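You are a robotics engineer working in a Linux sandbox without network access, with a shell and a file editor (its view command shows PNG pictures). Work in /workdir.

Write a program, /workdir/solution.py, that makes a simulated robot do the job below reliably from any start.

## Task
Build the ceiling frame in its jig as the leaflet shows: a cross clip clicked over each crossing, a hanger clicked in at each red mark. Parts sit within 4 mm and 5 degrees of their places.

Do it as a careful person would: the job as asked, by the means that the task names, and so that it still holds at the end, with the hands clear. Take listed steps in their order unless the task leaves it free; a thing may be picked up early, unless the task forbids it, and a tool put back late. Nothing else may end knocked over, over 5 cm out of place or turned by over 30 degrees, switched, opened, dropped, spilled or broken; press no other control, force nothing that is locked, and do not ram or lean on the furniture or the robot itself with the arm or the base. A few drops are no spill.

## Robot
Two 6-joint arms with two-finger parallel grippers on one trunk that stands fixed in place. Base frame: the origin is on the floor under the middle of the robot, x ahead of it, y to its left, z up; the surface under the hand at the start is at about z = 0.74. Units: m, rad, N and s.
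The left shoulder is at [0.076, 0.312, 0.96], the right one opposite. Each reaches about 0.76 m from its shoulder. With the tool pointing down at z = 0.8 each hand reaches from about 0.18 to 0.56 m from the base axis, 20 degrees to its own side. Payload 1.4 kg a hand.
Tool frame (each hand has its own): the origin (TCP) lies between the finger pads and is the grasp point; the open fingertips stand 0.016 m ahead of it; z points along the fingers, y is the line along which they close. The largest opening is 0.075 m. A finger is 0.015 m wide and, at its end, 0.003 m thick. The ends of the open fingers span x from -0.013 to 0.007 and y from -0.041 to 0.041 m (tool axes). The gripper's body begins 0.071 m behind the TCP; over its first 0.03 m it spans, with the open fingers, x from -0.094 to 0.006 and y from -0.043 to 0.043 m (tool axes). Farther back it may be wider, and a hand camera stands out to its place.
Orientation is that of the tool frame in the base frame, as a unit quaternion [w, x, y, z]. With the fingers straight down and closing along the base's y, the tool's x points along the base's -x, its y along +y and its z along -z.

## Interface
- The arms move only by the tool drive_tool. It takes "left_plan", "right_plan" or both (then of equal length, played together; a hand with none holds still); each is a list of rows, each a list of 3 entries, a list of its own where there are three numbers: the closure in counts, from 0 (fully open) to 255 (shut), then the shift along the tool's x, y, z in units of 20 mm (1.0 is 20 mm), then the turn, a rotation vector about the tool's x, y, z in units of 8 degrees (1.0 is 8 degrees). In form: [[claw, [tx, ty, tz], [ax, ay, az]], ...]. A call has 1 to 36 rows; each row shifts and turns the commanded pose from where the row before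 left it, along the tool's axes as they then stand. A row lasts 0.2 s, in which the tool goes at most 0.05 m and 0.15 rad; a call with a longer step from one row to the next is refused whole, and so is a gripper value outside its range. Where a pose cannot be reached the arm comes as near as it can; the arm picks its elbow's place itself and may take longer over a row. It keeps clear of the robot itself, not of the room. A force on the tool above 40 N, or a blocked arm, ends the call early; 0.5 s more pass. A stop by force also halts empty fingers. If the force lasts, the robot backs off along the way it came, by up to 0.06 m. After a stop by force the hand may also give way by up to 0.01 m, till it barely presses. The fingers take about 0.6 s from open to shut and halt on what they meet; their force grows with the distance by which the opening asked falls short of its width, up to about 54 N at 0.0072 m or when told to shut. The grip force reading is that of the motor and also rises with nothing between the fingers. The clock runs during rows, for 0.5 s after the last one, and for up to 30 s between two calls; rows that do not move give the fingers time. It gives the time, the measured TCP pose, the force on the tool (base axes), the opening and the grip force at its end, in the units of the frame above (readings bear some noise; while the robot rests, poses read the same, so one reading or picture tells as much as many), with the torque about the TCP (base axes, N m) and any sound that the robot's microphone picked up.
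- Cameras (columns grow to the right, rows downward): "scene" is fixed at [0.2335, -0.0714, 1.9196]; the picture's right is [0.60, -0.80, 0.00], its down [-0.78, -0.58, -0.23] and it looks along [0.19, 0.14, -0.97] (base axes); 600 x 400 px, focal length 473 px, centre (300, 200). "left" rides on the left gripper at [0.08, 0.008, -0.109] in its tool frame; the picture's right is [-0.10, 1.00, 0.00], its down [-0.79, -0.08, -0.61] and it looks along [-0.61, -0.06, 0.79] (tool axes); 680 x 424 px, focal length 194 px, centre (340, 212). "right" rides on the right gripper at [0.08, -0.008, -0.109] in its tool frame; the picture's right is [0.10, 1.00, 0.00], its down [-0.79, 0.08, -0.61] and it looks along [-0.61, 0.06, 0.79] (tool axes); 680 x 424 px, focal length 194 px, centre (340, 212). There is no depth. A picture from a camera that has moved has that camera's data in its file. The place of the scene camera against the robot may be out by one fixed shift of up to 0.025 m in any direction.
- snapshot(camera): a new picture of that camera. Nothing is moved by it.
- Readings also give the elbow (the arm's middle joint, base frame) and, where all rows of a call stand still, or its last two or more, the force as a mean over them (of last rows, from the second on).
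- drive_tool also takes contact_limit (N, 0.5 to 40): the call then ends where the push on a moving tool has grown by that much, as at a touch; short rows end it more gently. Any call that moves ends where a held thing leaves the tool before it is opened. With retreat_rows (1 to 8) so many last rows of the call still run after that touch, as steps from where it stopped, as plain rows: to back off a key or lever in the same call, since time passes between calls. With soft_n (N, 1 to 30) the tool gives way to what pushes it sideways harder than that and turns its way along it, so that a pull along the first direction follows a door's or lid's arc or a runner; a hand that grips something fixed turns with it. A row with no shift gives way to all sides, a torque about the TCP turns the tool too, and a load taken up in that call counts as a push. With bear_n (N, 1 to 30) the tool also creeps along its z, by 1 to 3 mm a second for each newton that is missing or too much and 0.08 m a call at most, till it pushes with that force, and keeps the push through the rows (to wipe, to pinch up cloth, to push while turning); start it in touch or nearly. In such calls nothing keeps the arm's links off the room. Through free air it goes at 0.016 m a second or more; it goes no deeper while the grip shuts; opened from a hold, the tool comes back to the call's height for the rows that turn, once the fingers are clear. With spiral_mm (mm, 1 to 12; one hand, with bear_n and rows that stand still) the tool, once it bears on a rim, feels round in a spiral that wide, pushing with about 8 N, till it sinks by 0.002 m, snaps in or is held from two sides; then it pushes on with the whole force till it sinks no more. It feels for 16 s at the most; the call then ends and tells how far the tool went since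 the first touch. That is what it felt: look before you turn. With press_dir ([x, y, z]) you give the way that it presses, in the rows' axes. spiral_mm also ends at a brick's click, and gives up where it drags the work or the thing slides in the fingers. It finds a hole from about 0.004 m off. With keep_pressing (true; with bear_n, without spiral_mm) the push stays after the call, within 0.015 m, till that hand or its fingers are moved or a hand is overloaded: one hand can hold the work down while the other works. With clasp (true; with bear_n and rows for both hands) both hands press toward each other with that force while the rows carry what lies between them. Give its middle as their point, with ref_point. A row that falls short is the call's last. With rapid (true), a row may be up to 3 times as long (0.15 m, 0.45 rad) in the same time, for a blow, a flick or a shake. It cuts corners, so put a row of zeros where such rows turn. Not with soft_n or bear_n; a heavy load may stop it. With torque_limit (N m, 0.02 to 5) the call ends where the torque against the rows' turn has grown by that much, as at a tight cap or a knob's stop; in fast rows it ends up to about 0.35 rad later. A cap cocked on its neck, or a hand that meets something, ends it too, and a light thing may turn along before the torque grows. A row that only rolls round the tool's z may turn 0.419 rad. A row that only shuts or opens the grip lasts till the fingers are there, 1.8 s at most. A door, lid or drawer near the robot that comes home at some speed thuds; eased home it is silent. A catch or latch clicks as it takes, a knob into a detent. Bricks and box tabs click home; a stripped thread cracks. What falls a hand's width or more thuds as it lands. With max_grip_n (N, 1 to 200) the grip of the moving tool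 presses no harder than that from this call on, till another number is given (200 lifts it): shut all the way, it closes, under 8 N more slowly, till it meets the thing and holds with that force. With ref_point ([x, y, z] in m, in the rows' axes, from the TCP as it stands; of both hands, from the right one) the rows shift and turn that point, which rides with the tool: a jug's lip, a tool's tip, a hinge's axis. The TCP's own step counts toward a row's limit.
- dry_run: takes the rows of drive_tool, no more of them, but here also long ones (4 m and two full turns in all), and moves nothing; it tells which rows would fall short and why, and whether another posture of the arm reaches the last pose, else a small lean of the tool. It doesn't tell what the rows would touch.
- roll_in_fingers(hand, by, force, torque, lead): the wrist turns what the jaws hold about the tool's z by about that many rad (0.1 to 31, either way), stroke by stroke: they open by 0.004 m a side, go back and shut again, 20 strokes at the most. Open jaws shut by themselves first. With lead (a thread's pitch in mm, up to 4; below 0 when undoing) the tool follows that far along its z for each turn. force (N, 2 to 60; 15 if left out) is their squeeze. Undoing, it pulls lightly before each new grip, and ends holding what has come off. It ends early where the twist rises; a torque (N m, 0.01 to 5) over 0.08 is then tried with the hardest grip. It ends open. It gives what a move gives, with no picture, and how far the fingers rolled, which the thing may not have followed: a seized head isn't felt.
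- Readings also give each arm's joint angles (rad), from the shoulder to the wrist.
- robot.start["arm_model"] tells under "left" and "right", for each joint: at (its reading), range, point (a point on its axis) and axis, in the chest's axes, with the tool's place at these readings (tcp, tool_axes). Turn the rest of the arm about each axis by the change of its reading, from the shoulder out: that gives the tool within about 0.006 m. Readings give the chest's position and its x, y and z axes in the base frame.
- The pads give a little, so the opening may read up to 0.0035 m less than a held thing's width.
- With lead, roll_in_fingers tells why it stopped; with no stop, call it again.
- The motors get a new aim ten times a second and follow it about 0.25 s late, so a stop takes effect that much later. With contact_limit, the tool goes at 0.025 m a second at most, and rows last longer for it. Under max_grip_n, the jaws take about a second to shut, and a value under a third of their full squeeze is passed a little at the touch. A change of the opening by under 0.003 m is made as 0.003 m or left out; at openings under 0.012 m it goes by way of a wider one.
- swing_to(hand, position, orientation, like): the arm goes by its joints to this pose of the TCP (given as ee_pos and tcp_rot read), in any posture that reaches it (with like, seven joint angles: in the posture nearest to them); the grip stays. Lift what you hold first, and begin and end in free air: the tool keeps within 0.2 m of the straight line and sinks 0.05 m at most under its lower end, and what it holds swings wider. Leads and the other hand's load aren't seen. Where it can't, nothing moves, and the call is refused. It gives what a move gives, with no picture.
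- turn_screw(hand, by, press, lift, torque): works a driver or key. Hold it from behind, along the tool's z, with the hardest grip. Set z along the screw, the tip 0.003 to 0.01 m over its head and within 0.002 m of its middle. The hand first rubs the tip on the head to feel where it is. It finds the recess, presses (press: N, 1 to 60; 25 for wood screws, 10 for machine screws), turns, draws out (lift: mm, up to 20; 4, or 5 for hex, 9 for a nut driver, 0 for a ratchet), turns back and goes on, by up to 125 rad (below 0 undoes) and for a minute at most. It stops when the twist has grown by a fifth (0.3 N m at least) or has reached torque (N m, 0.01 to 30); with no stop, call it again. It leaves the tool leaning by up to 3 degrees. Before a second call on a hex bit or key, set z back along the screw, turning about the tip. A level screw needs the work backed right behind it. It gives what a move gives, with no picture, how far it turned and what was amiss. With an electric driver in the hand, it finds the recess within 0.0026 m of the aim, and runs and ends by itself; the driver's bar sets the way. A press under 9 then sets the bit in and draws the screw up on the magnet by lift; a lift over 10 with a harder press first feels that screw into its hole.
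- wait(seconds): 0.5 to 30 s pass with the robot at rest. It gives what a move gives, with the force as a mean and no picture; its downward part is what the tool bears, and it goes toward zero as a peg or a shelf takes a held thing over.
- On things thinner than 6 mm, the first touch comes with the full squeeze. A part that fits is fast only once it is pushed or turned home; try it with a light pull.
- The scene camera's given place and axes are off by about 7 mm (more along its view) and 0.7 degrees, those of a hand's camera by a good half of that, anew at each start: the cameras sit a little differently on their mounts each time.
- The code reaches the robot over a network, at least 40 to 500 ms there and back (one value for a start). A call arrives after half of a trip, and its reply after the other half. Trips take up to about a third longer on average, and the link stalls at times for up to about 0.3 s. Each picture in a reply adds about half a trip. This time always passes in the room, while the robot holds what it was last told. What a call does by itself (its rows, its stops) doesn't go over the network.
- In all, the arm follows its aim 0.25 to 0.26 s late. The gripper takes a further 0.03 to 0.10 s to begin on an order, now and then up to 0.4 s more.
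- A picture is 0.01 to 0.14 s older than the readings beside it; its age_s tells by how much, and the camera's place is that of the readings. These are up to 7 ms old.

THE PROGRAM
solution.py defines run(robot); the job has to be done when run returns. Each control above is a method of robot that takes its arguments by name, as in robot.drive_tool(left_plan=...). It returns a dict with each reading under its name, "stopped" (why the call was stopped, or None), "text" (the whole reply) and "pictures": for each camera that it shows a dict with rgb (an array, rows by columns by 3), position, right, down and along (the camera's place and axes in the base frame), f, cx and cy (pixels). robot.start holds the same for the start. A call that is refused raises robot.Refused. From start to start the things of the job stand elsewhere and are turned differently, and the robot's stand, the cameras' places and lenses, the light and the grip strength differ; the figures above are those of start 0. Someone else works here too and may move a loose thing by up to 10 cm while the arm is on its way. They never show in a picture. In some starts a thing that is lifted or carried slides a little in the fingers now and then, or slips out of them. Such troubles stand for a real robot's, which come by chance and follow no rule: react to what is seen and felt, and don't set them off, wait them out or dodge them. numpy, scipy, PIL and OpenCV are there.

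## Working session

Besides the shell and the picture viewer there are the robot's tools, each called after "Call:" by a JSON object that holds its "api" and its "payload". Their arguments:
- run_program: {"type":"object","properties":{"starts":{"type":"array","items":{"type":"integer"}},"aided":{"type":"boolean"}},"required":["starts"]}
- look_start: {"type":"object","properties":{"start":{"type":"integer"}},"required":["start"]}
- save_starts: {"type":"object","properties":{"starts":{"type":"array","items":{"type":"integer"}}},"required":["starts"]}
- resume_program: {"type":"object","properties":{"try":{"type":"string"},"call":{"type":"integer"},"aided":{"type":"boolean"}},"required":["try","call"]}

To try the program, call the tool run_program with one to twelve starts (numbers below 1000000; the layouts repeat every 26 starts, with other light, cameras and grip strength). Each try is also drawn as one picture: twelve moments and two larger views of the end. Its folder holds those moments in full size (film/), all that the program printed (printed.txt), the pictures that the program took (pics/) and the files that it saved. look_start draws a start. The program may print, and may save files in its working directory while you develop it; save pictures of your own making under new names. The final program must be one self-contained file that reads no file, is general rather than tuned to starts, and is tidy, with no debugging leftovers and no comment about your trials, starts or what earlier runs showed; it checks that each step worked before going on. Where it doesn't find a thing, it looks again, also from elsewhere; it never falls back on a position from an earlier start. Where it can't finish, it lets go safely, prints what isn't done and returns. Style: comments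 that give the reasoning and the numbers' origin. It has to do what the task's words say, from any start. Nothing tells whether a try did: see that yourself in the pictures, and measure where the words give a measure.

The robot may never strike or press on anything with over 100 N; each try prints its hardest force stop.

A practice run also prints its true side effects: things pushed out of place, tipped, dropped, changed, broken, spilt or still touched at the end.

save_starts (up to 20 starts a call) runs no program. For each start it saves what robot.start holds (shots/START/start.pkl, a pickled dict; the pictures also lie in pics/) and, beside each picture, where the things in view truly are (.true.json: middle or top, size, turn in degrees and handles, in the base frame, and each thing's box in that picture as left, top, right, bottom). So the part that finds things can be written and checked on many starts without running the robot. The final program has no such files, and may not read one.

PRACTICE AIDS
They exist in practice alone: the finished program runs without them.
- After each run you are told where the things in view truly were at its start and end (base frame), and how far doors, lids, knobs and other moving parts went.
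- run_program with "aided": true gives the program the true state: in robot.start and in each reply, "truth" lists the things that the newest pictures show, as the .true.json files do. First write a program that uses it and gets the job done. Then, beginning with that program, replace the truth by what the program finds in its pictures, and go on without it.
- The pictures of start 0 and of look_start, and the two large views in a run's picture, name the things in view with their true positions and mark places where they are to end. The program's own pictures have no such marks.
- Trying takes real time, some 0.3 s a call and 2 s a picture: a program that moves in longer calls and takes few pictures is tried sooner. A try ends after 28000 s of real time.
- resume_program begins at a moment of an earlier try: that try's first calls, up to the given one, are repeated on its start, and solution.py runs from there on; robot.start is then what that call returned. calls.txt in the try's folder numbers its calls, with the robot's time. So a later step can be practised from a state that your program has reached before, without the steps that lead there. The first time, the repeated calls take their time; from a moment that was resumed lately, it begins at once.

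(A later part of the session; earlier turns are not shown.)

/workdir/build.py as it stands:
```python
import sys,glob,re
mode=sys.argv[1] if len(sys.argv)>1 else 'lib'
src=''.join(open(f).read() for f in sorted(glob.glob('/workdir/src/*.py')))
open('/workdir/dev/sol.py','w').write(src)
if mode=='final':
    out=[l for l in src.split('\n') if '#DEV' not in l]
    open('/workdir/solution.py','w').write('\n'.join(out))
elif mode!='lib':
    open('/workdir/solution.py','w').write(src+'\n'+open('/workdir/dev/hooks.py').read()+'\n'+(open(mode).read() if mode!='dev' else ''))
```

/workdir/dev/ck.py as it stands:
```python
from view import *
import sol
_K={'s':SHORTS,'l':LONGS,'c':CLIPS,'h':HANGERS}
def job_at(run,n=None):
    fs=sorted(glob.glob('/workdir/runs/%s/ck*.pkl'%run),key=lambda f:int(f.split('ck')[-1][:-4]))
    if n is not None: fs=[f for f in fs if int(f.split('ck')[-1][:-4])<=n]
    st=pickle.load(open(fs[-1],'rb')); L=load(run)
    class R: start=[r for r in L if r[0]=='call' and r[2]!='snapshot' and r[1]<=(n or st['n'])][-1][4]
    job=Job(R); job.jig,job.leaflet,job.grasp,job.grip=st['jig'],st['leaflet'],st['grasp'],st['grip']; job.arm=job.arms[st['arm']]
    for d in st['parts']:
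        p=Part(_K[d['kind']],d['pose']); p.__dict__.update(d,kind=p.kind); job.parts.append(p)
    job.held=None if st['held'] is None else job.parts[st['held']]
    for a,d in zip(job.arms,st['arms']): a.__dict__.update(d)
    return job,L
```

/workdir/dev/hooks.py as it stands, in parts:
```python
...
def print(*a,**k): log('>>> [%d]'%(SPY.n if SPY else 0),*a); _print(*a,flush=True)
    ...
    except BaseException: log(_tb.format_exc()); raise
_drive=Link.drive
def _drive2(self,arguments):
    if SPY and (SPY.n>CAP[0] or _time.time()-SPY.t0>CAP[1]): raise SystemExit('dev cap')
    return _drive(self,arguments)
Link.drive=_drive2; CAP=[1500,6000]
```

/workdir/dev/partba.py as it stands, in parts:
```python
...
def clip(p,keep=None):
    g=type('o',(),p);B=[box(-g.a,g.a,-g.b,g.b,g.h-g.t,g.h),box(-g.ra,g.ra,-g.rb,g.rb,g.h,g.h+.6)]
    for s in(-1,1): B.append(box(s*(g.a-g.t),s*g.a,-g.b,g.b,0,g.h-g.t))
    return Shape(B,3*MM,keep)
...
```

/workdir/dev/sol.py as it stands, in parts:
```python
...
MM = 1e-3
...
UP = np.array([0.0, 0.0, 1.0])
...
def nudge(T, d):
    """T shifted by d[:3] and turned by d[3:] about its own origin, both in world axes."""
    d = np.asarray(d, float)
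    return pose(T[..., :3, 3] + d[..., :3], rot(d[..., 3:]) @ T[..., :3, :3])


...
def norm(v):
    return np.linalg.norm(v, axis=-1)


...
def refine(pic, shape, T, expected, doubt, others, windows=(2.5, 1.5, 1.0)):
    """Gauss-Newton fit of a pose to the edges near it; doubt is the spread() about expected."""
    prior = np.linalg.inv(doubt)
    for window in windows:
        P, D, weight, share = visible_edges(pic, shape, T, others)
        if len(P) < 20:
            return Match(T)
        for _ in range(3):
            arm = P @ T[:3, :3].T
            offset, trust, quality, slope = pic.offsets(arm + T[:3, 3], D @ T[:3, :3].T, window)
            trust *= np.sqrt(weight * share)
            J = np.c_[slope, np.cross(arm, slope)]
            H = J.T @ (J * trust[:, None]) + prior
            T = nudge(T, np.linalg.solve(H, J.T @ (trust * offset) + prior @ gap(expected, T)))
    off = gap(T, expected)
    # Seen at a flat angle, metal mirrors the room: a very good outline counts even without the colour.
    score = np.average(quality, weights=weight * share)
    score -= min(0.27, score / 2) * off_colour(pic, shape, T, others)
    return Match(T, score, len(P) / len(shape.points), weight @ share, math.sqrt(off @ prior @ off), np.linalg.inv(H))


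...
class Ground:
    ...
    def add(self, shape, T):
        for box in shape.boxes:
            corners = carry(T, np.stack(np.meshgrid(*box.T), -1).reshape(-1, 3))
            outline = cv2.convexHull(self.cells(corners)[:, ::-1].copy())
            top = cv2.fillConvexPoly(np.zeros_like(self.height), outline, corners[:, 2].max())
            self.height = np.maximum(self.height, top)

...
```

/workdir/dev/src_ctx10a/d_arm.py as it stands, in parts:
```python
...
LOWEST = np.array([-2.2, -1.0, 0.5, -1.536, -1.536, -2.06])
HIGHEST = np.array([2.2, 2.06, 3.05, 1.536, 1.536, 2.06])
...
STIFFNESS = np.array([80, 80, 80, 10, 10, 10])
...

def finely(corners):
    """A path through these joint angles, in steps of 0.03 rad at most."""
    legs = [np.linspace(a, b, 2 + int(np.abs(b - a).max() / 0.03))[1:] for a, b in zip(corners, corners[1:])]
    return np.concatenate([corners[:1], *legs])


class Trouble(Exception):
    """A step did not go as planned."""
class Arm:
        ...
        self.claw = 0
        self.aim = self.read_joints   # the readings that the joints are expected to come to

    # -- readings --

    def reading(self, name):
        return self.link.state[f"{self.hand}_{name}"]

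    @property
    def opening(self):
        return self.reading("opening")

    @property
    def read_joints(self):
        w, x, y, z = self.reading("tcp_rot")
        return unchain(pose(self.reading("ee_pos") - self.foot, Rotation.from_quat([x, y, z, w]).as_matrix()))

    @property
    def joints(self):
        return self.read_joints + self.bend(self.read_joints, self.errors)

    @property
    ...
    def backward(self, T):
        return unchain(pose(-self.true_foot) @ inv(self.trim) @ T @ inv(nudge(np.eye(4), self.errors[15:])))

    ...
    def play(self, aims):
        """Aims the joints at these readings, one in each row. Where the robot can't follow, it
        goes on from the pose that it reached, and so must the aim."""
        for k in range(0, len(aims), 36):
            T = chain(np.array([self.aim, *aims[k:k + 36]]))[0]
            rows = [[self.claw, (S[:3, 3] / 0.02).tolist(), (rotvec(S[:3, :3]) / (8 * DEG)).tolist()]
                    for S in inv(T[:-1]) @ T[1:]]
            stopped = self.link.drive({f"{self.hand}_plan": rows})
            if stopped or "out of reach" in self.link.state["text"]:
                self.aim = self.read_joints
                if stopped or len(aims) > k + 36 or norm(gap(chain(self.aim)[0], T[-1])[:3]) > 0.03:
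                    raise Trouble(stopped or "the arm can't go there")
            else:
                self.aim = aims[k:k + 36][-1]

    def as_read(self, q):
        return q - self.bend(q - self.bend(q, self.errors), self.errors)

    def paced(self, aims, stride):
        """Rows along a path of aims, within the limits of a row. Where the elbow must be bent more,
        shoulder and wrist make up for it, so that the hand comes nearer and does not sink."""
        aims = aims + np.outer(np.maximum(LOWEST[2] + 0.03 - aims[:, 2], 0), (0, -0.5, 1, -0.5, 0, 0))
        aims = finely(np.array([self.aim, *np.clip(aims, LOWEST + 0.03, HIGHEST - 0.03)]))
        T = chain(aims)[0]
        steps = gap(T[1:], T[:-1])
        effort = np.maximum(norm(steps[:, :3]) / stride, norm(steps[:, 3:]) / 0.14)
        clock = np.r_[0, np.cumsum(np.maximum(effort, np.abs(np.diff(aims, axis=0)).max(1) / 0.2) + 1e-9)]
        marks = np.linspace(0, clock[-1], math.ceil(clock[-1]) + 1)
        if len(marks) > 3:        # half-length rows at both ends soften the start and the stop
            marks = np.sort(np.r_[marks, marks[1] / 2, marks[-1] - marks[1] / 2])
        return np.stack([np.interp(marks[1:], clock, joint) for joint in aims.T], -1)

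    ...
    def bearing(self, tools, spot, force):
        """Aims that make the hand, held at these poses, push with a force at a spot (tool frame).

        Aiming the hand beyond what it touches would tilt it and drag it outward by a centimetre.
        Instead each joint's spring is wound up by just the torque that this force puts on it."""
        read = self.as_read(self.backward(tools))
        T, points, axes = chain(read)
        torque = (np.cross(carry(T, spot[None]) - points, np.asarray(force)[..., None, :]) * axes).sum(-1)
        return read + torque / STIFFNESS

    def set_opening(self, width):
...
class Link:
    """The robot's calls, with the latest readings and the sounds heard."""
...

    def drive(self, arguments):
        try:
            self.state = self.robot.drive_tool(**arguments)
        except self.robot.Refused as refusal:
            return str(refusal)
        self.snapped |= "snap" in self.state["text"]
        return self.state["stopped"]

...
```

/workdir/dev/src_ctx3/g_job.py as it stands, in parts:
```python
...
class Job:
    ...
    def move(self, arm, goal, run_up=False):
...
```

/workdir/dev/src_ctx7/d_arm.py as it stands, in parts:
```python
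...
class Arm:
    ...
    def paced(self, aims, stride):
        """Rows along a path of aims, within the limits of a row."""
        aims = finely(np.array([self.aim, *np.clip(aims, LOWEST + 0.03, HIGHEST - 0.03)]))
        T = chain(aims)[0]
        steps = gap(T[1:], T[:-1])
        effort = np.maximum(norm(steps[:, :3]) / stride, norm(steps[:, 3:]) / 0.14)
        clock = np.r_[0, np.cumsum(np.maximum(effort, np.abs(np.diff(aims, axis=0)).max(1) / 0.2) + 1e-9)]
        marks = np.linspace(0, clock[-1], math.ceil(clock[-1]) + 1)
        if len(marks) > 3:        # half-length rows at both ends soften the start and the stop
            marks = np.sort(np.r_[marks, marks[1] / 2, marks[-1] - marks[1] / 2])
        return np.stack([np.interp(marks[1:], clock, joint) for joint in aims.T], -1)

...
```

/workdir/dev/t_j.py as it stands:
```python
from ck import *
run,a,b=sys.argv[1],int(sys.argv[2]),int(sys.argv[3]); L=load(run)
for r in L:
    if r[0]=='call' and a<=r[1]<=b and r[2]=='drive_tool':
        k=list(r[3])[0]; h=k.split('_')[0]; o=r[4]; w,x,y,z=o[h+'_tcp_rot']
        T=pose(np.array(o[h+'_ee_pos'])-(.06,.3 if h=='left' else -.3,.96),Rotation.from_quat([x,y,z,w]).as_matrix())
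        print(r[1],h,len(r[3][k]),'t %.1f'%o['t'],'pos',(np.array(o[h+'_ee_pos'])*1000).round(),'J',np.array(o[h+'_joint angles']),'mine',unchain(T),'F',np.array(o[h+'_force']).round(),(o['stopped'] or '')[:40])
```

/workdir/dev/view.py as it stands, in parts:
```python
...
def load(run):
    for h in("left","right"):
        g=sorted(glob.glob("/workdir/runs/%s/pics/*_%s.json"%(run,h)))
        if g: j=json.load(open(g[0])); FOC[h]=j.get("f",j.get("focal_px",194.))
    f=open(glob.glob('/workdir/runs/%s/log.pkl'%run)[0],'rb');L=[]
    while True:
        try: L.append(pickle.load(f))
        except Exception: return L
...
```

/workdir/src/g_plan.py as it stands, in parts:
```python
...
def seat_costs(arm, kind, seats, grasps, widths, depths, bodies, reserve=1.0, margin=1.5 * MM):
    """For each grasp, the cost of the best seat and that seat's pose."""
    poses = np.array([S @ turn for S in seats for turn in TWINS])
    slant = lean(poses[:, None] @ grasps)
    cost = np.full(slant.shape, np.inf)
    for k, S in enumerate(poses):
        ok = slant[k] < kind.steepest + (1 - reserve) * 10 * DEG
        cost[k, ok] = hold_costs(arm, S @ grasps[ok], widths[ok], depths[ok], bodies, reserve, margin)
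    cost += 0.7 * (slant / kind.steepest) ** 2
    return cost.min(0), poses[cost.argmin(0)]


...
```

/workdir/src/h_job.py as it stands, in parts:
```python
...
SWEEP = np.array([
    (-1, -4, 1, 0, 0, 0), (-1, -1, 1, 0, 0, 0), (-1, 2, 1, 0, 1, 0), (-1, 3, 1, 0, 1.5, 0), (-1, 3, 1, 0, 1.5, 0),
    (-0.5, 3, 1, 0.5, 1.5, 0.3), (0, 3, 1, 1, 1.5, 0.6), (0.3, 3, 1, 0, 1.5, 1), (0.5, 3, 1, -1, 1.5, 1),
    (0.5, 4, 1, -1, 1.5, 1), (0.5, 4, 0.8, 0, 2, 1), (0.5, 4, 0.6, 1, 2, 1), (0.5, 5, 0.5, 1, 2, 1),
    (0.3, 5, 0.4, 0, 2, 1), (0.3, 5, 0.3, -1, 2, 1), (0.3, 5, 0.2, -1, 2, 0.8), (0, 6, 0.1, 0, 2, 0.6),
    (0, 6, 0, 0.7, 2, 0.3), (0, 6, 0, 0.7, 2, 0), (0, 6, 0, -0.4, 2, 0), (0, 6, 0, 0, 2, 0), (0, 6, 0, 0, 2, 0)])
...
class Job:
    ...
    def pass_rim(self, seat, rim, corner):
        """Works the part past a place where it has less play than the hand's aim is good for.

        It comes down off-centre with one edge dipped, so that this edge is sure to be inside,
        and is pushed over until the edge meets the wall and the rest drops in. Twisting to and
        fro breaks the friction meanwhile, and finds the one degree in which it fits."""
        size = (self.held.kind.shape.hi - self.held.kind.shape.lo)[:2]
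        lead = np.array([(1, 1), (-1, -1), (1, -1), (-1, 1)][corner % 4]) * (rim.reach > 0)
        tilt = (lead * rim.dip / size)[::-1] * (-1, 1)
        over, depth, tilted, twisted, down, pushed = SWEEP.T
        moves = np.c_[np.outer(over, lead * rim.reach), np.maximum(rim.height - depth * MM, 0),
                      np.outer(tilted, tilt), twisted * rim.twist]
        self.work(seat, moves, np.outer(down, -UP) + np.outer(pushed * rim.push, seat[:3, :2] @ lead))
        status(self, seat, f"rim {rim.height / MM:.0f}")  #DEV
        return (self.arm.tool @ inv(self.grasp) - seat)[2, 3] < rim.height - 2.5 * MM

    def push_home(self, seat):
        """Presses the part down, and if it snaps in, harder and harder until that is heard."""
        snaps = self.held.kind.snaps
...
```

```bash
cd /workdir; grep -n ">>>\|^rake\|^picking\|^to " runs/019_start62/dev.txt | cut -c1-130 | sed -n 10,50p
```

```text
244:to seat [60.  0. 30.] up 1.0 lean 30
268:picking clip left [0.636, 0.365, 0.755] lean 23 [ 0.  0. 21.] 52
278:to seat [ -60. -125.   20.] up 1.0 lean 21
309:picking clip left [0.645, 0.215, 0.755] lean 23 [ 0.  0. 27.] 36
320:to stopover [ 17. 363.   0.] up 1.0 lean 23
327:picking clip left [0.481, 0.469, 0.755] lean 0 [ 0.  0. 21.] 52
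334:to seat [-60.   0.  20.] up 1.0 lean 1
361:picking clip left [0.628, 0.142, 0.755] lean 22 [ 0.  0. 27.] 36
372:to stopover [-117.  303.    0.] up 1.0 lean 22
379:picking clip left [0.343, 0.422, 0.755] lean 0 [ 0.  0. 21.] 52
389:to seat [-60. 125.  20.] up 1.0 lean 1
416:picking clip left [0.649, 0.009, 0.755] lean 37 [23.  0. 16.] 36
427:to stopover [-96. 402.   0.] up 1.0 lean 37
433:picking clip left [0.367, 0.511, 0.755] lean 0 [ 0.  0. 21.] 52
443:to seat [60.  0. 20.] up 1.0 lean 1
469:picking clip right [0.647, -0.06, 0.755] lean 52 [ 0.  0. 26.] 36
479:to stopover [-119. -254.    0.] up 1.0 lean 52
486:picking clip left [0.296, -0.136, 0.755] lean 7 [ 0.  0. 21.] 52
496:to seat [ 60. 125.  20.] up 1.0 lean 7
523:rake clip right [ 0.77 -0.15  0.75] 72.49868524305762 [-0.07 -0.08  0.  ]
604:rake clip right [ 0.74 -0.15  0.76] 72.0888081012189 [-0.06 -0.1   0.  ]
661:picking clip right [0.723, -0.17, 0.754] lean 60 [  2. -10.   2.] 59
668:to stopover [  -8. -281.   18.] up 0.0 lean 33
675:picking clip right [0.408, -0.185, 0.758] lean 45 [ 0.  0. 21.] 52
686:to stopover [ -70. -233.    0.] up 1.0 lean 46
693:picking clip left [0.352, -0.119, 0.755] lean 15 [ 0.  0. 21.] 52
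703:to seat [  60. -125.   20.] up 1.0 lean 13
780:>>> [542] Trouble: a clip does not go in
781:to stopover [-118.  398.    0.] up 1.0 lean 14
800:picking clip left [0.351, 0.515, 0.755] lean 15 [ 0.  0. 21.] 52
810:to seat [  60. -125.   20.] up 1.0 lean 15
912:>>> [616] Trouble: a clip does not go in
913:to stopover [-83. 484.   0.] up 1.0 lean 6
934:picking clip left [0.394, 0.597, 0.755] lean 15 [ 0.  0. 21.] 52
944:to seat [  60. -125.   20.] up 1.0 lean 15
992:picking hanger right [0.634, -0.308, 0.793] lean 38 [ 0.  0. 45.] 15
1000:to stopover [-129. -261.    0.] up 1.0 lean 36
1007:picking hanger left [0.287, -0.142, 0.793] lean 7 [ 0.  0. 45.] 12
1017:to seat [60. 62. 31.] up 1.0 lean 7
1042:picking hanger right [0.534, -0.369, 0.753] lean 51 [ 0.  0. 60.] 12
1050:to stopover [ -68. -250.    0.] up 1.0 lean 44
```

```bash
cd /workdir && python - <<'E'
def edit(p,pairs):
    s=open(p).read()
    for a,b in pairs:
        assert s.count(a)==1,(s.count(a),a); s=s.replace(a,b)
    open(p,'w').write(s)
edit('src/d_arm.py',[
('''def finely(corners):''','''def allowed(aims):
    """Aims brought within the joints' limits. Where the elbow must be bent more, shoulder and
    wrist make up for it, so that the hand comes nearer and does not sink."""
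    aims = aims + np.outer(np.maximum(LOWEST[2] + 0.03 - aims[:, 2], 0), (0, -0.5, 1, -0.5, 0, 0))
    return np.clip(aims, LOWEST + 0.03, HIGHEST - 0.03)


def finely(corners):'''),
('''        """Rows along a path of aims, within the limits of a row. Where the elbow must be bent more,
        shoulder and wrist make up for it, so that the hand comes nearer and does not sink."""
        aims = aims + np.outer(np.maximum(LOWEST[2] + 0.03 - aims[:, 2], 0), (0, -0.5, 1, -0.5, 0, 0))
        aims = finely(np.array([self.aim, *np.clip(aims, LOWEST + 0.03, HIGHEST - 0.03)]))
''','''        """Rows along a path of aims, within the limits of a row."""
        aims = finely(np.array([self.aim, *allowed(aims)]))
'''),
("        return read + torque / STIFFNESS\n","        return allowed(read + torque / STIFFNESS)\n"),
('''            stopped = self.link.drive({f"{self.hand}_plan": rows})
''','''            stopped = self.link.move("drive_tool", **{f"{self.hand}_plan": rows})
            if self.reading("joint angles")[3] < 0.35:
                self.bend_elbow()
                raise Trouble("the elbow has gone straight")
'''),
('''    def as_read(self, q):''','''    def bend_elbow(self):
        """Rows can't be trusted to bend a straight elbow the right way; a move by the joints can."""
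        position = np.array(self.reading("ee_pos"))
        inward = (self.foot - position) * (1, 1, 0)
        self.link.move("swing_to", hand=self.hand, orientation=list(self.reading("tcp_rot")),
                       position=(position + 0.06 * inward / norm(inward) + 0.05 * UP).tolist(),
                       like=np.add(self.reading("joint angles"), (0, -0.5, 0, 1, -0.5, 0, 0)).tolist())
        self.aim = self.read_joints

    def as_read(self, q):'''),
('''    def drive(self, arguments):
        try:
            self.state = self.robot.drive_tool(**arguments)
''','''    def move(self, call, **arguments):
        """Makes a call that moves. Gives why it was stopped or refused, or None."""
        try:
            self.state = getattr(self.robot, call)(**arguments)
'''),
])
edit('src/g_plan.py',[
("    cost += 0.7 * (slant / kind.steepest) ** 2\n",
 "    # Working a part in tilts it, which takes the wrist up to 25 mm farther out: the elbow must allow that.\n"
 "    elbow = arm.backward(poses[:, None] @ grasps)[..., 2]\n"
 "    cost += 0.7 * (slant / kind.steepest) ** 2 + 8 * np.maximum(1.1 - elbow, 0) ** 2\n"),
])
edit('src/h_job.py',[
('''        lead = np.array([(1, 1), (-1, -1), (1, -1), (-1, 1)][corner % 4]) * (rim.reach > 0)
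        tilt = (lead * rim.dip / size)[::-1] * (-1, 1)
        over, depth, tilted, twisted, down, pushed = SWEEP.T
        moves = np.c_[np.outer(over, lead * rim.reach), np.maximum(rim.height - depth * MM, 0),
                      np.outer(tilted, tilt), twisted * rim.twist]
''','''        over, depth, tilted, twisted, down, pushed = SWEEP.T
        options = []
        for lead in np.roll([(1, 1), (-1, -1), (1, -1), (-1, 1)], -corner, 0) * (rim.reach > 0):
            moves = np.c_[np.outer(over, lead * rim.reach), np.maximum(rim.height - depth * MM, 0),
                          np.outer(tilted, (lead * rim.dip / size)[::-1] * (-1, 1)), twisted * rim.twist]
            elbow = self.arm.backward(seat @ nudge(np.eye(4), moves) @ self.grasp)[:, 2].min()
            options.append((min(elbow, LOWEST[2] + 0.15), lead, moves))
        _, lead, moves = max(options, key=lambda option: option[0])   # the first corner within easy reach
'''),
])
edit('dev/hooks.py',[
('''_drive=Link.drive
def _drive2(self,arguments):''','''_drive=Link.move
def _drive2(self,call,**arguments):'''),
("return _drive(self,arguments)\nLink.drive=_drive2","return _drive(self,call,**arguments)\nLink.move=_drive2"),
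])
E
python build.py; cd dev; export OMP_NUM_THREADS=1 OPENBLAS_NUM_THREADS=1; python t_rake.py 019; cd ..; dev/lg.sh 019_start62 415 445 | head -60
```

```text
019_start58 93 short channel left [0.62 0.61 0.75] 28 [-0.15 0.03 0. ] up[0 0 1] yaw 115 -> [-152   24] up[0 0 1] yaw 111
019_start62 416 clip right [ 0.77 -0.15 0.75] 72 [-0.07 -0.08 0. ] up[0 0 1] yaw 72 -> [-23  -2] up[0 1 0] yaw -90
019_start62 437 clip right [ 0.74 -0.15 0.76] 72 [-0.06 -0.1  0. ] up[0 1 0] yaw -90 -> [-20 -21] up[ 0  0 -1] yaw 98
== call 416 t 769 : stepped, seated 10/15
rake clip right [0.77 -0.15 0.75] 72.49868524305762 [-0.07 -0.08 0.]
 #420 part clip sc 0.76 seen 0.64 odd 2.4 [0.8 3.1 -1.7] [0.3 -0.6 3.3]
== call 437 t 825 : found again, seated 10/15
== call 437 t 825 : stepped, seated 10/15
rake clip right [0.74 -0.15 0.76] 72.0888081012189 [-0.06 -0.1 0.]
 #440 part clip sc 0.80 seen 0.69 odd 2.8 [2.4 1.3 -3.5] [-0. -0.1 -2.]
```

```bash
cd /workdir && cat > dev/x8.py <<'E'
CK[0]='019_start37/ck424.pkl'
_restore=restore
def restore(job,path):
    _restore(job,path)
    for a in job.arms: a.aim=a.read_joints
CAP[0]=424+130
E
python build.py dev/x8.py; grep -n "^43[0-1]\|^ *43[01]" runs/019_start37/calls.txt | cut -c1-120
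```

```text
430:430 773.0 s drive_tool
431:431 773.8 s drive_tool
```

Call:
{"api": "resume_program", "payload": {"try": "019_start37", "call": 425}}

```text
start 37: the program crashed; ended at 995 s after 131 calls; force stops 1, the hardest at 69 N; side effects: cf hanger2 is still touched; picture: runs/020_start37/film.png
truly, at the start (base frame, m): short ceiling channel middle [0.452, 0.259, 0.749], turned 1.0 degrees; short ceiling channel middle [0.52, 0.346, 0.749], turned 3.0 degrees; short ceiling channel middle [0.508, 0.491, 0.749], turned -24.0 degrees; long ceiling channel middle [0.465, -0.225, 0.749], turned -1.0 degrees; long ceiling channel middle [0.449, -0.299, 0.749], turned 0.0 degrees; gold cross clip middle [0.687, 0.293, 0.755], turned 135.0 degrees; gold cross clip middle [0.645, 0.203, 0.755], turned -44.0 degrees; gold cross clip middle [0.674, 0.013, 0.755], turned -81.0 degrees; gold cross clip middle [0.625, 0.09, 0.755], turned -98.0 degrees; gold cross clip middle [0.669, -0.107, 0.755], turned 169.0 degrees; gold cross clip middle [0.631, -0.175, 0.755], turned -3.0 degrees; ceiling hanger middle [0.335, -0.38, 0.753], turned -17.0 degrees; ceiling hanger middle [0.401, -0.443, 0.753], turned 154.0 degrees; ceiling hanger middle [0.498, -0.434, 0.753], turned -119.0 degrees; ceiling hanger middle [0.644, -0.417, 0.753], turned 36.0 degrees
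truly, at the end (base frame, m): short ceiling channel middle [0.435, 0.025, 0.761], turned 0.0 degrees; short ceiling channel middle [0.435, -0.1, 0.761], turned 0.0 degrees; short ceiling channel middle [0.435, 0.15, 0.761], turned 0.0 degrees; long ceiling channel middle [0.495, 0.024, 0.779], turned 90.0 degrees; long ceiling channel middle [0.375, 0.024, 0.779], turned 90.0 degrees; gold cross clip middle [0.495, 0.15, 0.775], turned 0.0 degrees; gold cross clip middle [0.375, 0.149, 0.775], turned 180.0 degrees; gold cross clip middle [0.495, 0.025, 0.775], turned -1.0 degrees; gold cross clip middle [0.375, -0.1, 0.775], turned 179.0 degrees; gold cross clip middle [0.495, -0.1, 0.775], turned 0.0 degrees; gold cross clip middle [0.375, 0.025, 0.775], turned -179.0 degrees; ceiling hanger middle [0.335, -0.38, 0.753], turned -17.0 degrees; ceiling hanger middle [0.497, -0.037, 0.826], turned 90.0 degrees; ceiling hanger middle [0.498, -0.434, 0.753], turned -119.0 degrees; ceiling hanger middle [0.644, -0.417, 0.753], turned 36.0 degrees; leaflet middle [0.831, 0.027, 0.873], turned -89.0 degrees
Trouble: no free way for the hand
Trouble: the elbow has gone straight
Trouble: the elbow has gone straight
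dev cap
```

```bash
cd /workdir/dev; export OMP_NUM_THREADS=1 OPENBLAS_NUM_THREADS=1; sed -i "s/r\[2\]=='drive_tool':/r[2]!='snapshot':/; s/k=list(r\[3\])\[0\]; h=k.split('_')\[0\]/k=list(r[3])[0]; h=r[3].get('hand') or k.split('_')[0]/" t_j.py; python t_j.py 020_start37 424 436; cd ..; grep -v "^      #\|^   \[" runs/020_start37/dev.txt | head -20 | cut -c1-200; grep "^   \[" runs/020_start37/dev.txt | head -6 | cut -c1-300
```

```text
425 left 1 t 762.7 pos [476.  15. 781.] J [ 0.61  1.49  0.    0.16  1.49  1.4  -0.82] mine [-0.61  1.42  0.3   1.42  0.17  0.82] F [-2. -0. -2.] 
426 left 4 t 764.1 pos [473.  17. 796.] J [ 0.61  1.52  0.    0.02  1.58  1.41 -0.79] mine [-0.61  1.31  0.46  1.35  0.16  0.79] F [-1.  1. -2.] 
427 left 1 t 765.5 pos [476.  14. 795.] J [ 0.61  1.54  0.   -0.    1.57  1.41 -0.78] mine [-0.61  1.3   0.49  1.32  0.16  0.78] F [-2.  3. -1.] stopped in row 1 (left hand): the arm wa
428 left 4 t 767.0 pos [429.  47. 843.] J [ 0.61  0.85  0.    1.14  1.1   1.41 -0.79] mine [-0.61  0.85  1.14  1.1   0.16  0.79] F [ 3. -1. -1.] 
429 left 1 t 767.9 pos [428.  47. 850.] J [ 0.61  0.82  0.    1.18  1.08  1.41 -0.79] mine [-0.61  0.82  1.17  1.08  0.16  0.79] F [-4.  4. -1.] 
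430 left 5 t 769.5 pos [427.  47. 904.] J [ 0.61  0.75  0.    1.08  1.21  1.41 -0.79] mine [-0.61  0.75  1.07  1.22  0.16  0.78] F [-4.  3. -1.] 
431 left 17 t 774.1 pos [377. 347. 797.] J [-0.1   0.39  0.    2.12  0.53  1.43 -1.09] mine [0.1  0.39 2.12 0.53 0.14 1.1 ] F [-0. -1.  0.] 
433 left 6 t 776.4 pos [378. 346. 779.] J [-0.1   0.43  0.    2.15  0.44  1.42 -1.1 ] mine [0.1  0.43 2.15 0.44 0.15 1.1 ] F [-2. -1.  1.] 
434 left 2 t 777.4 pos [376. 346. 772.] J [-0.1   0.46  0.    2.15  0.43  1.42 -1.1 ] mine [0.1  0.46 2.15 0.43 0.16 1.11] F [-1.  1.  5.] 
435 left 1 t 778.3 pos [376. 346. 772.] J [-0.1   0.45  0.    2.15  0.43  1.42 -1.11] mine [0.1  0.45 2.15 0.43 0.16 1.11] F [0. 0. 3.] 
436 left 1 t 779.3 pos [375. 345. 772.] J [-0.1   0.46  0.    2.15  0.43  1.42 -1.11] mine [0.1  0.46 2.15 0.43 0.15 1.11] F [ 0.  0. -0.] 
to seat [60. -0. 20.] up 1.0 lean 7
>>> [424] Trouble: no free way for the hand
>>> [426] Trouble: the elbow has gone straight
>>> [428] Trouble: the elbow has gone straight
to stopover [-57. 317.   0.] up 1.0 lean 7
== call 438 t 781 real 28 (calls 26 cpu 4, 165 MB): stepped, seated 10/15
picking clip left [0.385, 0.356, 0.755] lean 15 [ 0.  0. 21.] 52
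picked 0.0512 [-0.  -1.7 -1.1 -0.9 -0.9 -0.2]
== call 447 t 791 real 37 (calls 35 cpu 5, 165 MB): stepped, seated 10/15
to seat [60. -0. 20.] up 1.0 lean 14
  aim [-2.3  0.2  4.4  0.4 -0.6  0.4] worst 2.5 4.8 seat [0.6 0.1]
  aim [ 0.2  0.5  1.7  0.6 -0.5 -0.2] worst 0.7 2.1 seat [0.5 0.1]
== call 451 t 799 real 47 (calls 44 cpu 6, 165 MB): aimed, seated 10/15
   rim 28 [452] [-0.4  3.3 13.3] [0.8 0.4 0.6] F [ 0.5 -0.2 -0.4] M [-0.   -0.08  0.13] 0.0512
   rim 10 [453] [-0.6 -0.5  1.5] [0.2 0.1 0.9] F [ 1.8 -0.5  1. ] M [ 0.01 -0.04  0.1 ] 0.0512
   light [454] [ 0.1 -0.2  0.6] [0.2 0.2 0.9] F [ 2.6 -1.8  5.4] M [ 0.06 -0.11  0.16] 0.0512
   seen [ 0.1 -0.3  1.5  0.6  0.8  0.5] 0.6 2.0
   F 10 [456] [-1.8  1.1 -1.6] [0.2 0.5 0.5] F [-4.4  1.3 10.2] M [-0.03 -0.14  0.04] 0.0512
   F 15 [457] [-2.6  1.3 -3.8] [0.4 0.8 0.4] F [-3.1  0.1 15.7] M [ 0.   -0.15  0.1 ] 0.0512
   F 20 [458] [-3.3  1.3 -5.9] [0.8 0.6 0.2] F [-3.9 -0.7 19.2] M [-0.19 -0.69  0.12] 0.0512
   [427] stopped in row 1 (left hand): the arm was blocked; the commanded pose is now the measured one
   [458] heard: snap
```

```bash
cd /workdir/dev; export OMP_NUM_THREADS=1 OPENBLAS_NUM_THREADS=1; python - <<'E'
from ck import *
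L=load('020_start37')
for r in L:
    if r[0]=='call' and r[1] in(426,428): print(r[2],r[3]); print([l for l in r[4]['text'].split('\n') if not l.startswith(('right','chest'))])
E
```

```text
swing_to {'hand': 'left', 'orientation': [0.014, 0.652, 0.754, -0.082], 'position': [0.4269664003312458, 0.04915886152627689, 0.8309000000000001], 'like': [0.607, 0.9850000000000001, 0.0, 1.159, 0.9870000000000001, 1.403, -0.819]}
['t: 764.1', 'left_ee_pos: [0.4729, 0.0168, 0.7962]', 'left_tcp_rot: [0.017, 0.643, 0.762, -0.078]', 'left_force: [-1.4, 1.2, -1.5]', 'left_torque: [0.03, 0.04, 0.03]', 'left_opening: 0.051', 'left_gripper_force: 56.0', 'left_joint angles: [0.611, 1.524, 0.0, 0.016, 1.581, 1.412, -0.789]', 'left_elbow: [0.2919, 0.137, 0.9718]', 'stops so far: 1, the hardest at 69 N']
swing_to {'hand': 'left', 'orientation': [0.026, 0.641, 0.763, -0.078], 'position': [0.4261672039442773, 0.048105862349208654, 0.8447], 'like': [0.611, 1.036, 0.0, 0.997, 1.073, 1.41, -0.784]}
['t: 767.0', 'left_ee_pos: [0.4288, 0.0472, 0.8432]', 'left_tcp_rot: [0.03, 0.642, 0.762, -0.078]', 'left_force: [2.9, -1.3, -1.2]', 'left_torque: [-0.05, -0.05, 0.01]', 'left_opening: 0.051', 'left_gripper_force: 55.9', 'left_joint angles: [0.609, 0.853, 0.0, 1.141, 1.1, 1.41, -0.785]', 'left_elbow: [0.2391, 0.1748, 1.1339]', 'stops so far: 2, the hardest at 69 N']
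```

```bash
cd /workdir && python - <<'E'
def edit(p,pairs):
    s=open(p).read()
    for a,b in pairs:
        assert s.count(a)==1,(s.count(a),a); s=s.replace(a,b)
    open(p,'w').write(s)
edit('src/d_arm.py',[
('''            if self.reading("joint angles")[3] < 0.35:
                self.bend_elbow()
''','''            if self.elbow_straight:
                self.bend_elbow()
'''),
('''        position = np.array(self.reading("ee_pos"))
        inward = (self.foot - position) * (1, 1, 0)
        self.link.move("swing_to", hand=self.hand, orientation=list(self.reading("tcp_rot")),
                       position=(position + 0.06 * inward / norm(inward) + 0.05 * UP).tolist(),
                       like=np.add(self.reading("joint angles"), (0, -0.5, 0, 1, -0.5, 0, 0)).tolist())
        self.aim = self.read_joints
''','''        for _ in range(3):
            if self.elbow_straight:
                position = np.array(self.reading("ee_pos"))
                inward = (self.foot - position) * (1, 1, 0)
                self.link.move("swing_to", hand=self.hand, orientation=list(self.reading("tcp_rot")),
                               position=(position + 0.06 * inward / norm(inward) + 0.05 * UP).tolist(),
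                               like=np.add(self.reading("joint angles"), (0, -0.5, 0, 1, -0.5, 0, 0)).tolist())
        self.aim = self.read_joints
'''),
('''    @property
    def read_joints(self):''','''    @property
    def elbow_straight(self):
        return self.reading("joint angles")[3] < 0.35

    @property
    def read_joints(self):'''),
])
E
python build.py; grep -n ">>>" runs/019_start26/dev.txt | cut -c1-100; dev/lg.sh 019_start26 40 130 | grep -v "rim \|light\|seen \[\|aim \[" | head -70
```

```text
75:>>> [53] Trouble: a short channel is not where it was
168:>>> [88] Trouble: a short channel is not where it was
256:>>> [121] Trouble: a short channel is not where it was
350:>>> [154] Trouble: stopped in row 7 (left hand): the held thing left the tool; the commanded pos
819:>>> [483] Trouble: the hand does not get to its place
1105:>>> [721] The frame is built.
== call 50 t 88 : surveyed, seated 0/15
== call 50 t 88 : stepped, seated 0/15
picking short  left [0.448, 0.569, 0.749] lean 0 [40. 0. 12.] 47
 #53 part short  sc 0.08 seen 0.53 odd 3.3 [-69.1 40.4 -0.3] [0. 0.1 -0.6]
>>> [53] Trouble: a short  is not where it was
== call 61 t 141 : found again, seated 0/15
picking short  left [0.45, 0.357, 0.749] lean 0 [40. 0. 12.] 47
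 #64 part short  sc 0.84 seen 0.74 odd 1.3 [0.9 -1.2 0.7] [-0.1 0.2 -0.1]
 #64 part short  sc 0.84 seen 0.05 odd 1.4 [-1.4 1.6 0.2] [0.1 -0. 1.6]
 #64 part short  sc 0.84 seen 0.05 odd 2.7 [-2.6 -3.2 -1.1] [2.3 0. 2.2]
 #67 part short  sc 0.83 seen 0.69 odd 1.0 [0. -0.3 -0.3] [-0.3 0.1 0.]
 #71 fit short  sc 0.80 seen 0.58 odd 0.4 [0.5 -0.1 0.7] [0.1 -0.5 -0.]
 #71 fit short  sc 0.80 seen 0.58 odd 0.2 [0.5 -0.1 0.7] [0.1 -0.5 -0.]
picked 0.0465 [-0.1 -0.1 -0.9 0.1 -0.8 0.]
== call 71 t 171 : stepped, seated 0/15
to seat [0. 0. 12.] up 1.0 lean 1
 #73 fit short  sc 0.80 seen 0.66 odd 0.8 [-0.9 0.1 -3.6] [0.1 3.6 0.1]
 #73 fit short  sc 0.80 seen 0.66 odd 0.4 [-0.9 0.1 -3.6] [0.1 3.7 0.1]
 #75 fit short  sc 0.84 seen 0.66 odd 0.1 [-0.1 0. -0.1] [0.1 0.1 0.]
 #75 fit short  sc 0.84 seen 0.66 odd 0.0 [-0.1 0. -0.1] [0. 0.1 0.]
== call 75 t 179 : aimed, seated 0/15
 #78 fit short  sc 0.82 seen 0.66 odd 0.2 [0. -0. 0.] [-0.1 -0.2 0.]
 #78 fit short  sc 0.84 seen 0.66 odd 0.1 [0. -0. 0.] [-0.2 -0.2 0.]
 #78 fit short  sc 0.82 seen 0.66 odd 0.0 [-0.1 0. 0.] [0. -0. -0.]
 #82 part short  sc 0.81 seen 0.75 odd 1.2 [-0.1 0. 0.6] [-0.2 -0.1 -0.1]
 inspect [0.2 0.8]
== call 82 t 191 : stepped, seated 1/15
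picking short  left [0.586, 0.447, 0.761] lean 33 [80. 0. 12.] 47
 #85 part short  sc 0.65 seen 0.37 odd 3.9 [-20.3 -4.7 -3.4] [6.3 3. -1.3]
 #85 part short  sc 0.83 seen 0.15 odd 2.9 [0. 1.7 -3.6] [0. -0.1 0.1]
 #85 part clip sc 0.75 seen 0.84 odd 3.6 [0.7 3.5 -2.6] [0.7 -0.8 1.7]
 #88 part short  sc 0.59 seen 0.42 odd 2.8 [2.8 -1.4 -3.] [3. 0.2 -0.2]
>>> [88] Trouble: a short  is not where it was
== call 96 t 218 : found again, seated 1/15
picking short  left [0.588, 0.443, 0.749] lean 8 [-60. 0. 12.] 47
 #99 part short  sc 0.83 seen 0.74 odd 1.4 [0.4 -1.7 0.8] [-0.2 0.2 -0.2]
 #99 part short  sc 0.83 seen 0.63 odd 1.0 [1.7 -0.2 -0.3] [-0. -0. 0.1]
 #102 part short  sc 0.80 seen 0.74 odd 0.5 [0.3 -0.3 0.3] [-0.1 -0. 0.1]
 #106 fit short  sc 0.76 seen 0.65 odd 0.7 [1.1 0. -0.2] [0. -0.1 0.2]
 #106 fit short  sc 0.76 seen 0.65 odd 0.3 [1.1 0. -0.2] [-0. -0.1 0.2]
picked 0.0467 [-2.3 0.2 -2.6 -0. 0.6 -0.2]
== call 106 t 251 : stepped, seated 1/15
to seat [0. 125. 12.] up 1.0 lean 7
 #108 fit short  sc 0.78 seen 0.65 odd 0.1 [-0.1 0.1 0.2] [-0. -0.1 0.]
 #108 fit short  sc 0.78 seen 0.65 odd 0.1 [-0.1 0.1 0.1] [-0. -0.1 0.]
 #111 fit short  sc 0.78 seen 0.65 odd 0.1 [-0. 0. 0.] [-0. 0. -0.]
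 #111 fit short  sc 0.78 seen 0.65 odd 0.0 [-0.1 0. 0.] [-0. 0. -0.]
== call 111 t 261 : aimed, seated 1/15
 #114 fit short  sc 0.81 seen 0.61 odd 0.3 [0.3 -0.1 0.3] [-0.1 -0.1 0.]
 #114 fit short  sc 0.81 seen 0.61 odd 0.1 [0.3 -0.1 0.3] [-0.2 -0.1 0.]
 #118 part short  sc 0.84 seen 0.72 odd 1.6 [-1.2 0.8 0.7] [-0.3 -0.2 -0.]
 inspect [1.5 1.2]
== call 118 t 273 : stepped, seated 2/15
picking short  left [0.589, 0.441, 0.749] lean 8 [60. 0. 12.] 47
 #121 part short  sc 0.06 seen 0.75 odd 0.8 [0. -0.2 -0.1] [-0. 0.2 0.1]
>>> [121] Trouble: a short  is not where it was
```

```bash
cd /workdir; sed -n 75,125p runs/019_start26/dev.txt | grep -v "observe jig" | cut -c1-120 | head -42; echo ...; sed -n 168,200p runs/019_start26/dev.txt | grep -v "observe jig" | cut -c1-120 | head -12;  echo ...; sed -n 256,345p runs/019_start26/dev.txt | grep -v "observe jig" | cut -c1-120 | awk '$3>0 && $4>0.6 || /==|pick/' | head -20
```

```text
>>> [53] Trouble: a short channel is not where it was
   short channel 0.50 0.49 [0.5  0.63 0.74] 1.0
   short channel 0.50 0.55 [0.47 0.63 0.74] 1.0
   short channel 0.49 0.49 [0.48 0.63 0.74] 1.0
   short channel 0.47 0.52 [0.46 0.63 0.74] 1.0
   short channel 0.42 0.33 [0.45 0.63 0.74] 1.0
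   short channel 0.42 0.32 [0.44 0.62 0.74] 1.0
   short channel 0.36 0.45 [0.43 0.63 0.74] 1.0
   short channel 0.30 0.24 [0.43 0.62 0.74] 1.0
   short channel 0.28 0.23 [0.41 0.62 0.74] 1.0
   short channel 0.28 0.22 [0.49 0.6  0.74] 1.0
   short channel 0.25 0.13 [0.47 0.58 0.74] 1.0
   short channel 0.25 0.13 [0.42 0.61 0.74] 1.0
   short channel 0.25 0.21 [0.41 0.62 0.74] 1.0
   short channel 0.25 0.12 [0.47 0.59 0.74] 1.0
   short channel 0.25 0.11 [0.4  0.62 0.74] 1.0
   short channel 0.25 0.09 [0.41 0.61 0.74] 1.0
   short channel 0.25 0.15 [0.48 0.58 0.74] 1.0
   short channel 0.25 0.13 [0.46 0.59 0.74] 1.0
   short channel 0.25 0.13 [0.48 0.59 0.74] 1.0
   short channel 0.25 0.12 [0.46 0.58 0.74] 1.0
   short channel 0.25 0.13 [0.46 0.58 0.74] 1.0
   short channel 0.25 0.13 [0.47 0.58 0.74] 1.0
   short channel 0.25 0.09 [0.43 0.59 0.74] 1.0
   short channel 0.25 0.11 [0.46 0.57 0.74] 1.0
   short channel 0.25 0.12 [0.5  0.57 0.74] 1.0
   short channel 0.77 0.67 [0.46 0.65 0.74] 1.0
   short channel 0.77 0.67 [0.47 0.65 0.74] 1.0
   short channel 0.66 0.58 [0.44 0.66 0.74] 1.0
   short channel 0.59 0.49 [0.49 0.63 0.74] 1.0
   short channel 0.54 0.55 [0.41 0.67 0.74] 1.0
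   short channel 0.53 0.48 [0.51 0.64 0.74] 1.0
   short channel 0.51 0.52 [0.4  0.68 0.74] 1.0
   short channel 0.48 0.43 [0.54 0.61 0.74] 1.0
   short channel 0.48 0.43 [0.54 0.62 0.74] 1.0
   short channel 0.47 0.47 [0.52 0.62 0.74] 1.0
   short channel 0.47 0.52 [0.47 0.62 0.74] 1.0
   short channel 0.47 0.44 [0.54 0.61 0.74] 1.0
   short channel 0.46 0.32 [0.49 0.68 0.74] 1.0
   short channel 0.46 0.45 [0.41 0.65 0.74] 1.0
   short channel 0.44 0.43 [0.44 0.69 0.74] 1.0
   short channel 0.43 0.41 [0.49 0.67 0.74] 1.0
...
>>> [88] Trouble: a short channel is not where it was
   short channel 0.66 0.70 [0.59 0.44 0.75] 0.9
   short channel 0.64 0.70 [0.6  0.44 0.74] 1.0
   short channel 0.63 0.64 [0.59 0.45 0.75] 1.0
   short channel 0.61 0.55 [0.61 0.44 0.75] 0.9
   short channel 0.58 0.54 [0.57 0.44 0.75] 1.0
   short channel 0.57 0.58 [0.61 0.44 0.75] 1.0
   short channel 0.56 0.43 [0.6  0.42 0.76] 1.0
   short channel 0.55 0.43 [0.57 0.42 0.76] 1.0
   short channel 0.55 0.59 [0.55 0.44 0.74] 1.0
   short channel 0.54 0.50 [0.6  0.45 0.76] 1.0
   short channel 0.53 0.47 [0.59 0.46 0.74] 1.0
...
>>> [121] Trouble: a short channel is not where it was
   short channel 0.65 0.67 [0.47 0.64 0.74] 1.0
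== call 141 t 321 real 609 (calls 359 cpu 118, 282 MB): found again, seated 2/15
picking short channel left [0.463, 0.647, 0.749] lean 8 [60.  0. 12.] 47
      #144 sight_part short channel sc 0.82 seen 0.75 odd 2.4 [0.2 2.  1.8] [-0.   0.3  0.8]
      #147 sight_part short channel sc 0.80 seen 0.74 odd 2.0 [ 0.3 -0.7  1.5] [0.  0.1 0. ]
      #153 fit short channel sc 0.78 seen 0.66 odd 1.0 [ 1.8 -0.8 -0.5] [0.1 0.1 0.1]
      #153 fit short channel sc 0.78 seen 0.66 odd 0.3 [ 1.8 -0.8 -0.5] [0.2 0.1 0.1]
```

```bash
cd /workdir && ls && wc -l src/*.py && cat build.py && ls tries 2>/dev/null | tail -30
```

```text
build.py
dev
dev.txt
pics
runs
shots
solution.py
src
start0
v
   107 src/a_geometry.py
   162 src/b_models.py
   249 src/c_vision.py
   286 src/d_arm.py
   109 src/e_room.py
   146 src/f_search.py
   393 src/g_plan.py
   583 src/h_job.py
  2035 total
import sys,glob,re
mode=sys.argv[1] if len(sys.argv)>1 else 'lib'
src=''.join(open(f).read() for f in sorted(glob.glob('/workdir/src/*.py')))
open('/workdir/dev/sol.py','w').write(src)
if mode=='final':
    out=[l for l in src.split('\n') if '#DEV' not in l]
    open('/workdir/solution.py','w').write('\n'.join(out))
elif mode!='lib':
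    open('/workdir/solution.py','w').write(src+'\n'+open('/workdir/dev/hooks.py').read()+'\n'+(open(mode).read() if mode!='dev' else ''))
```

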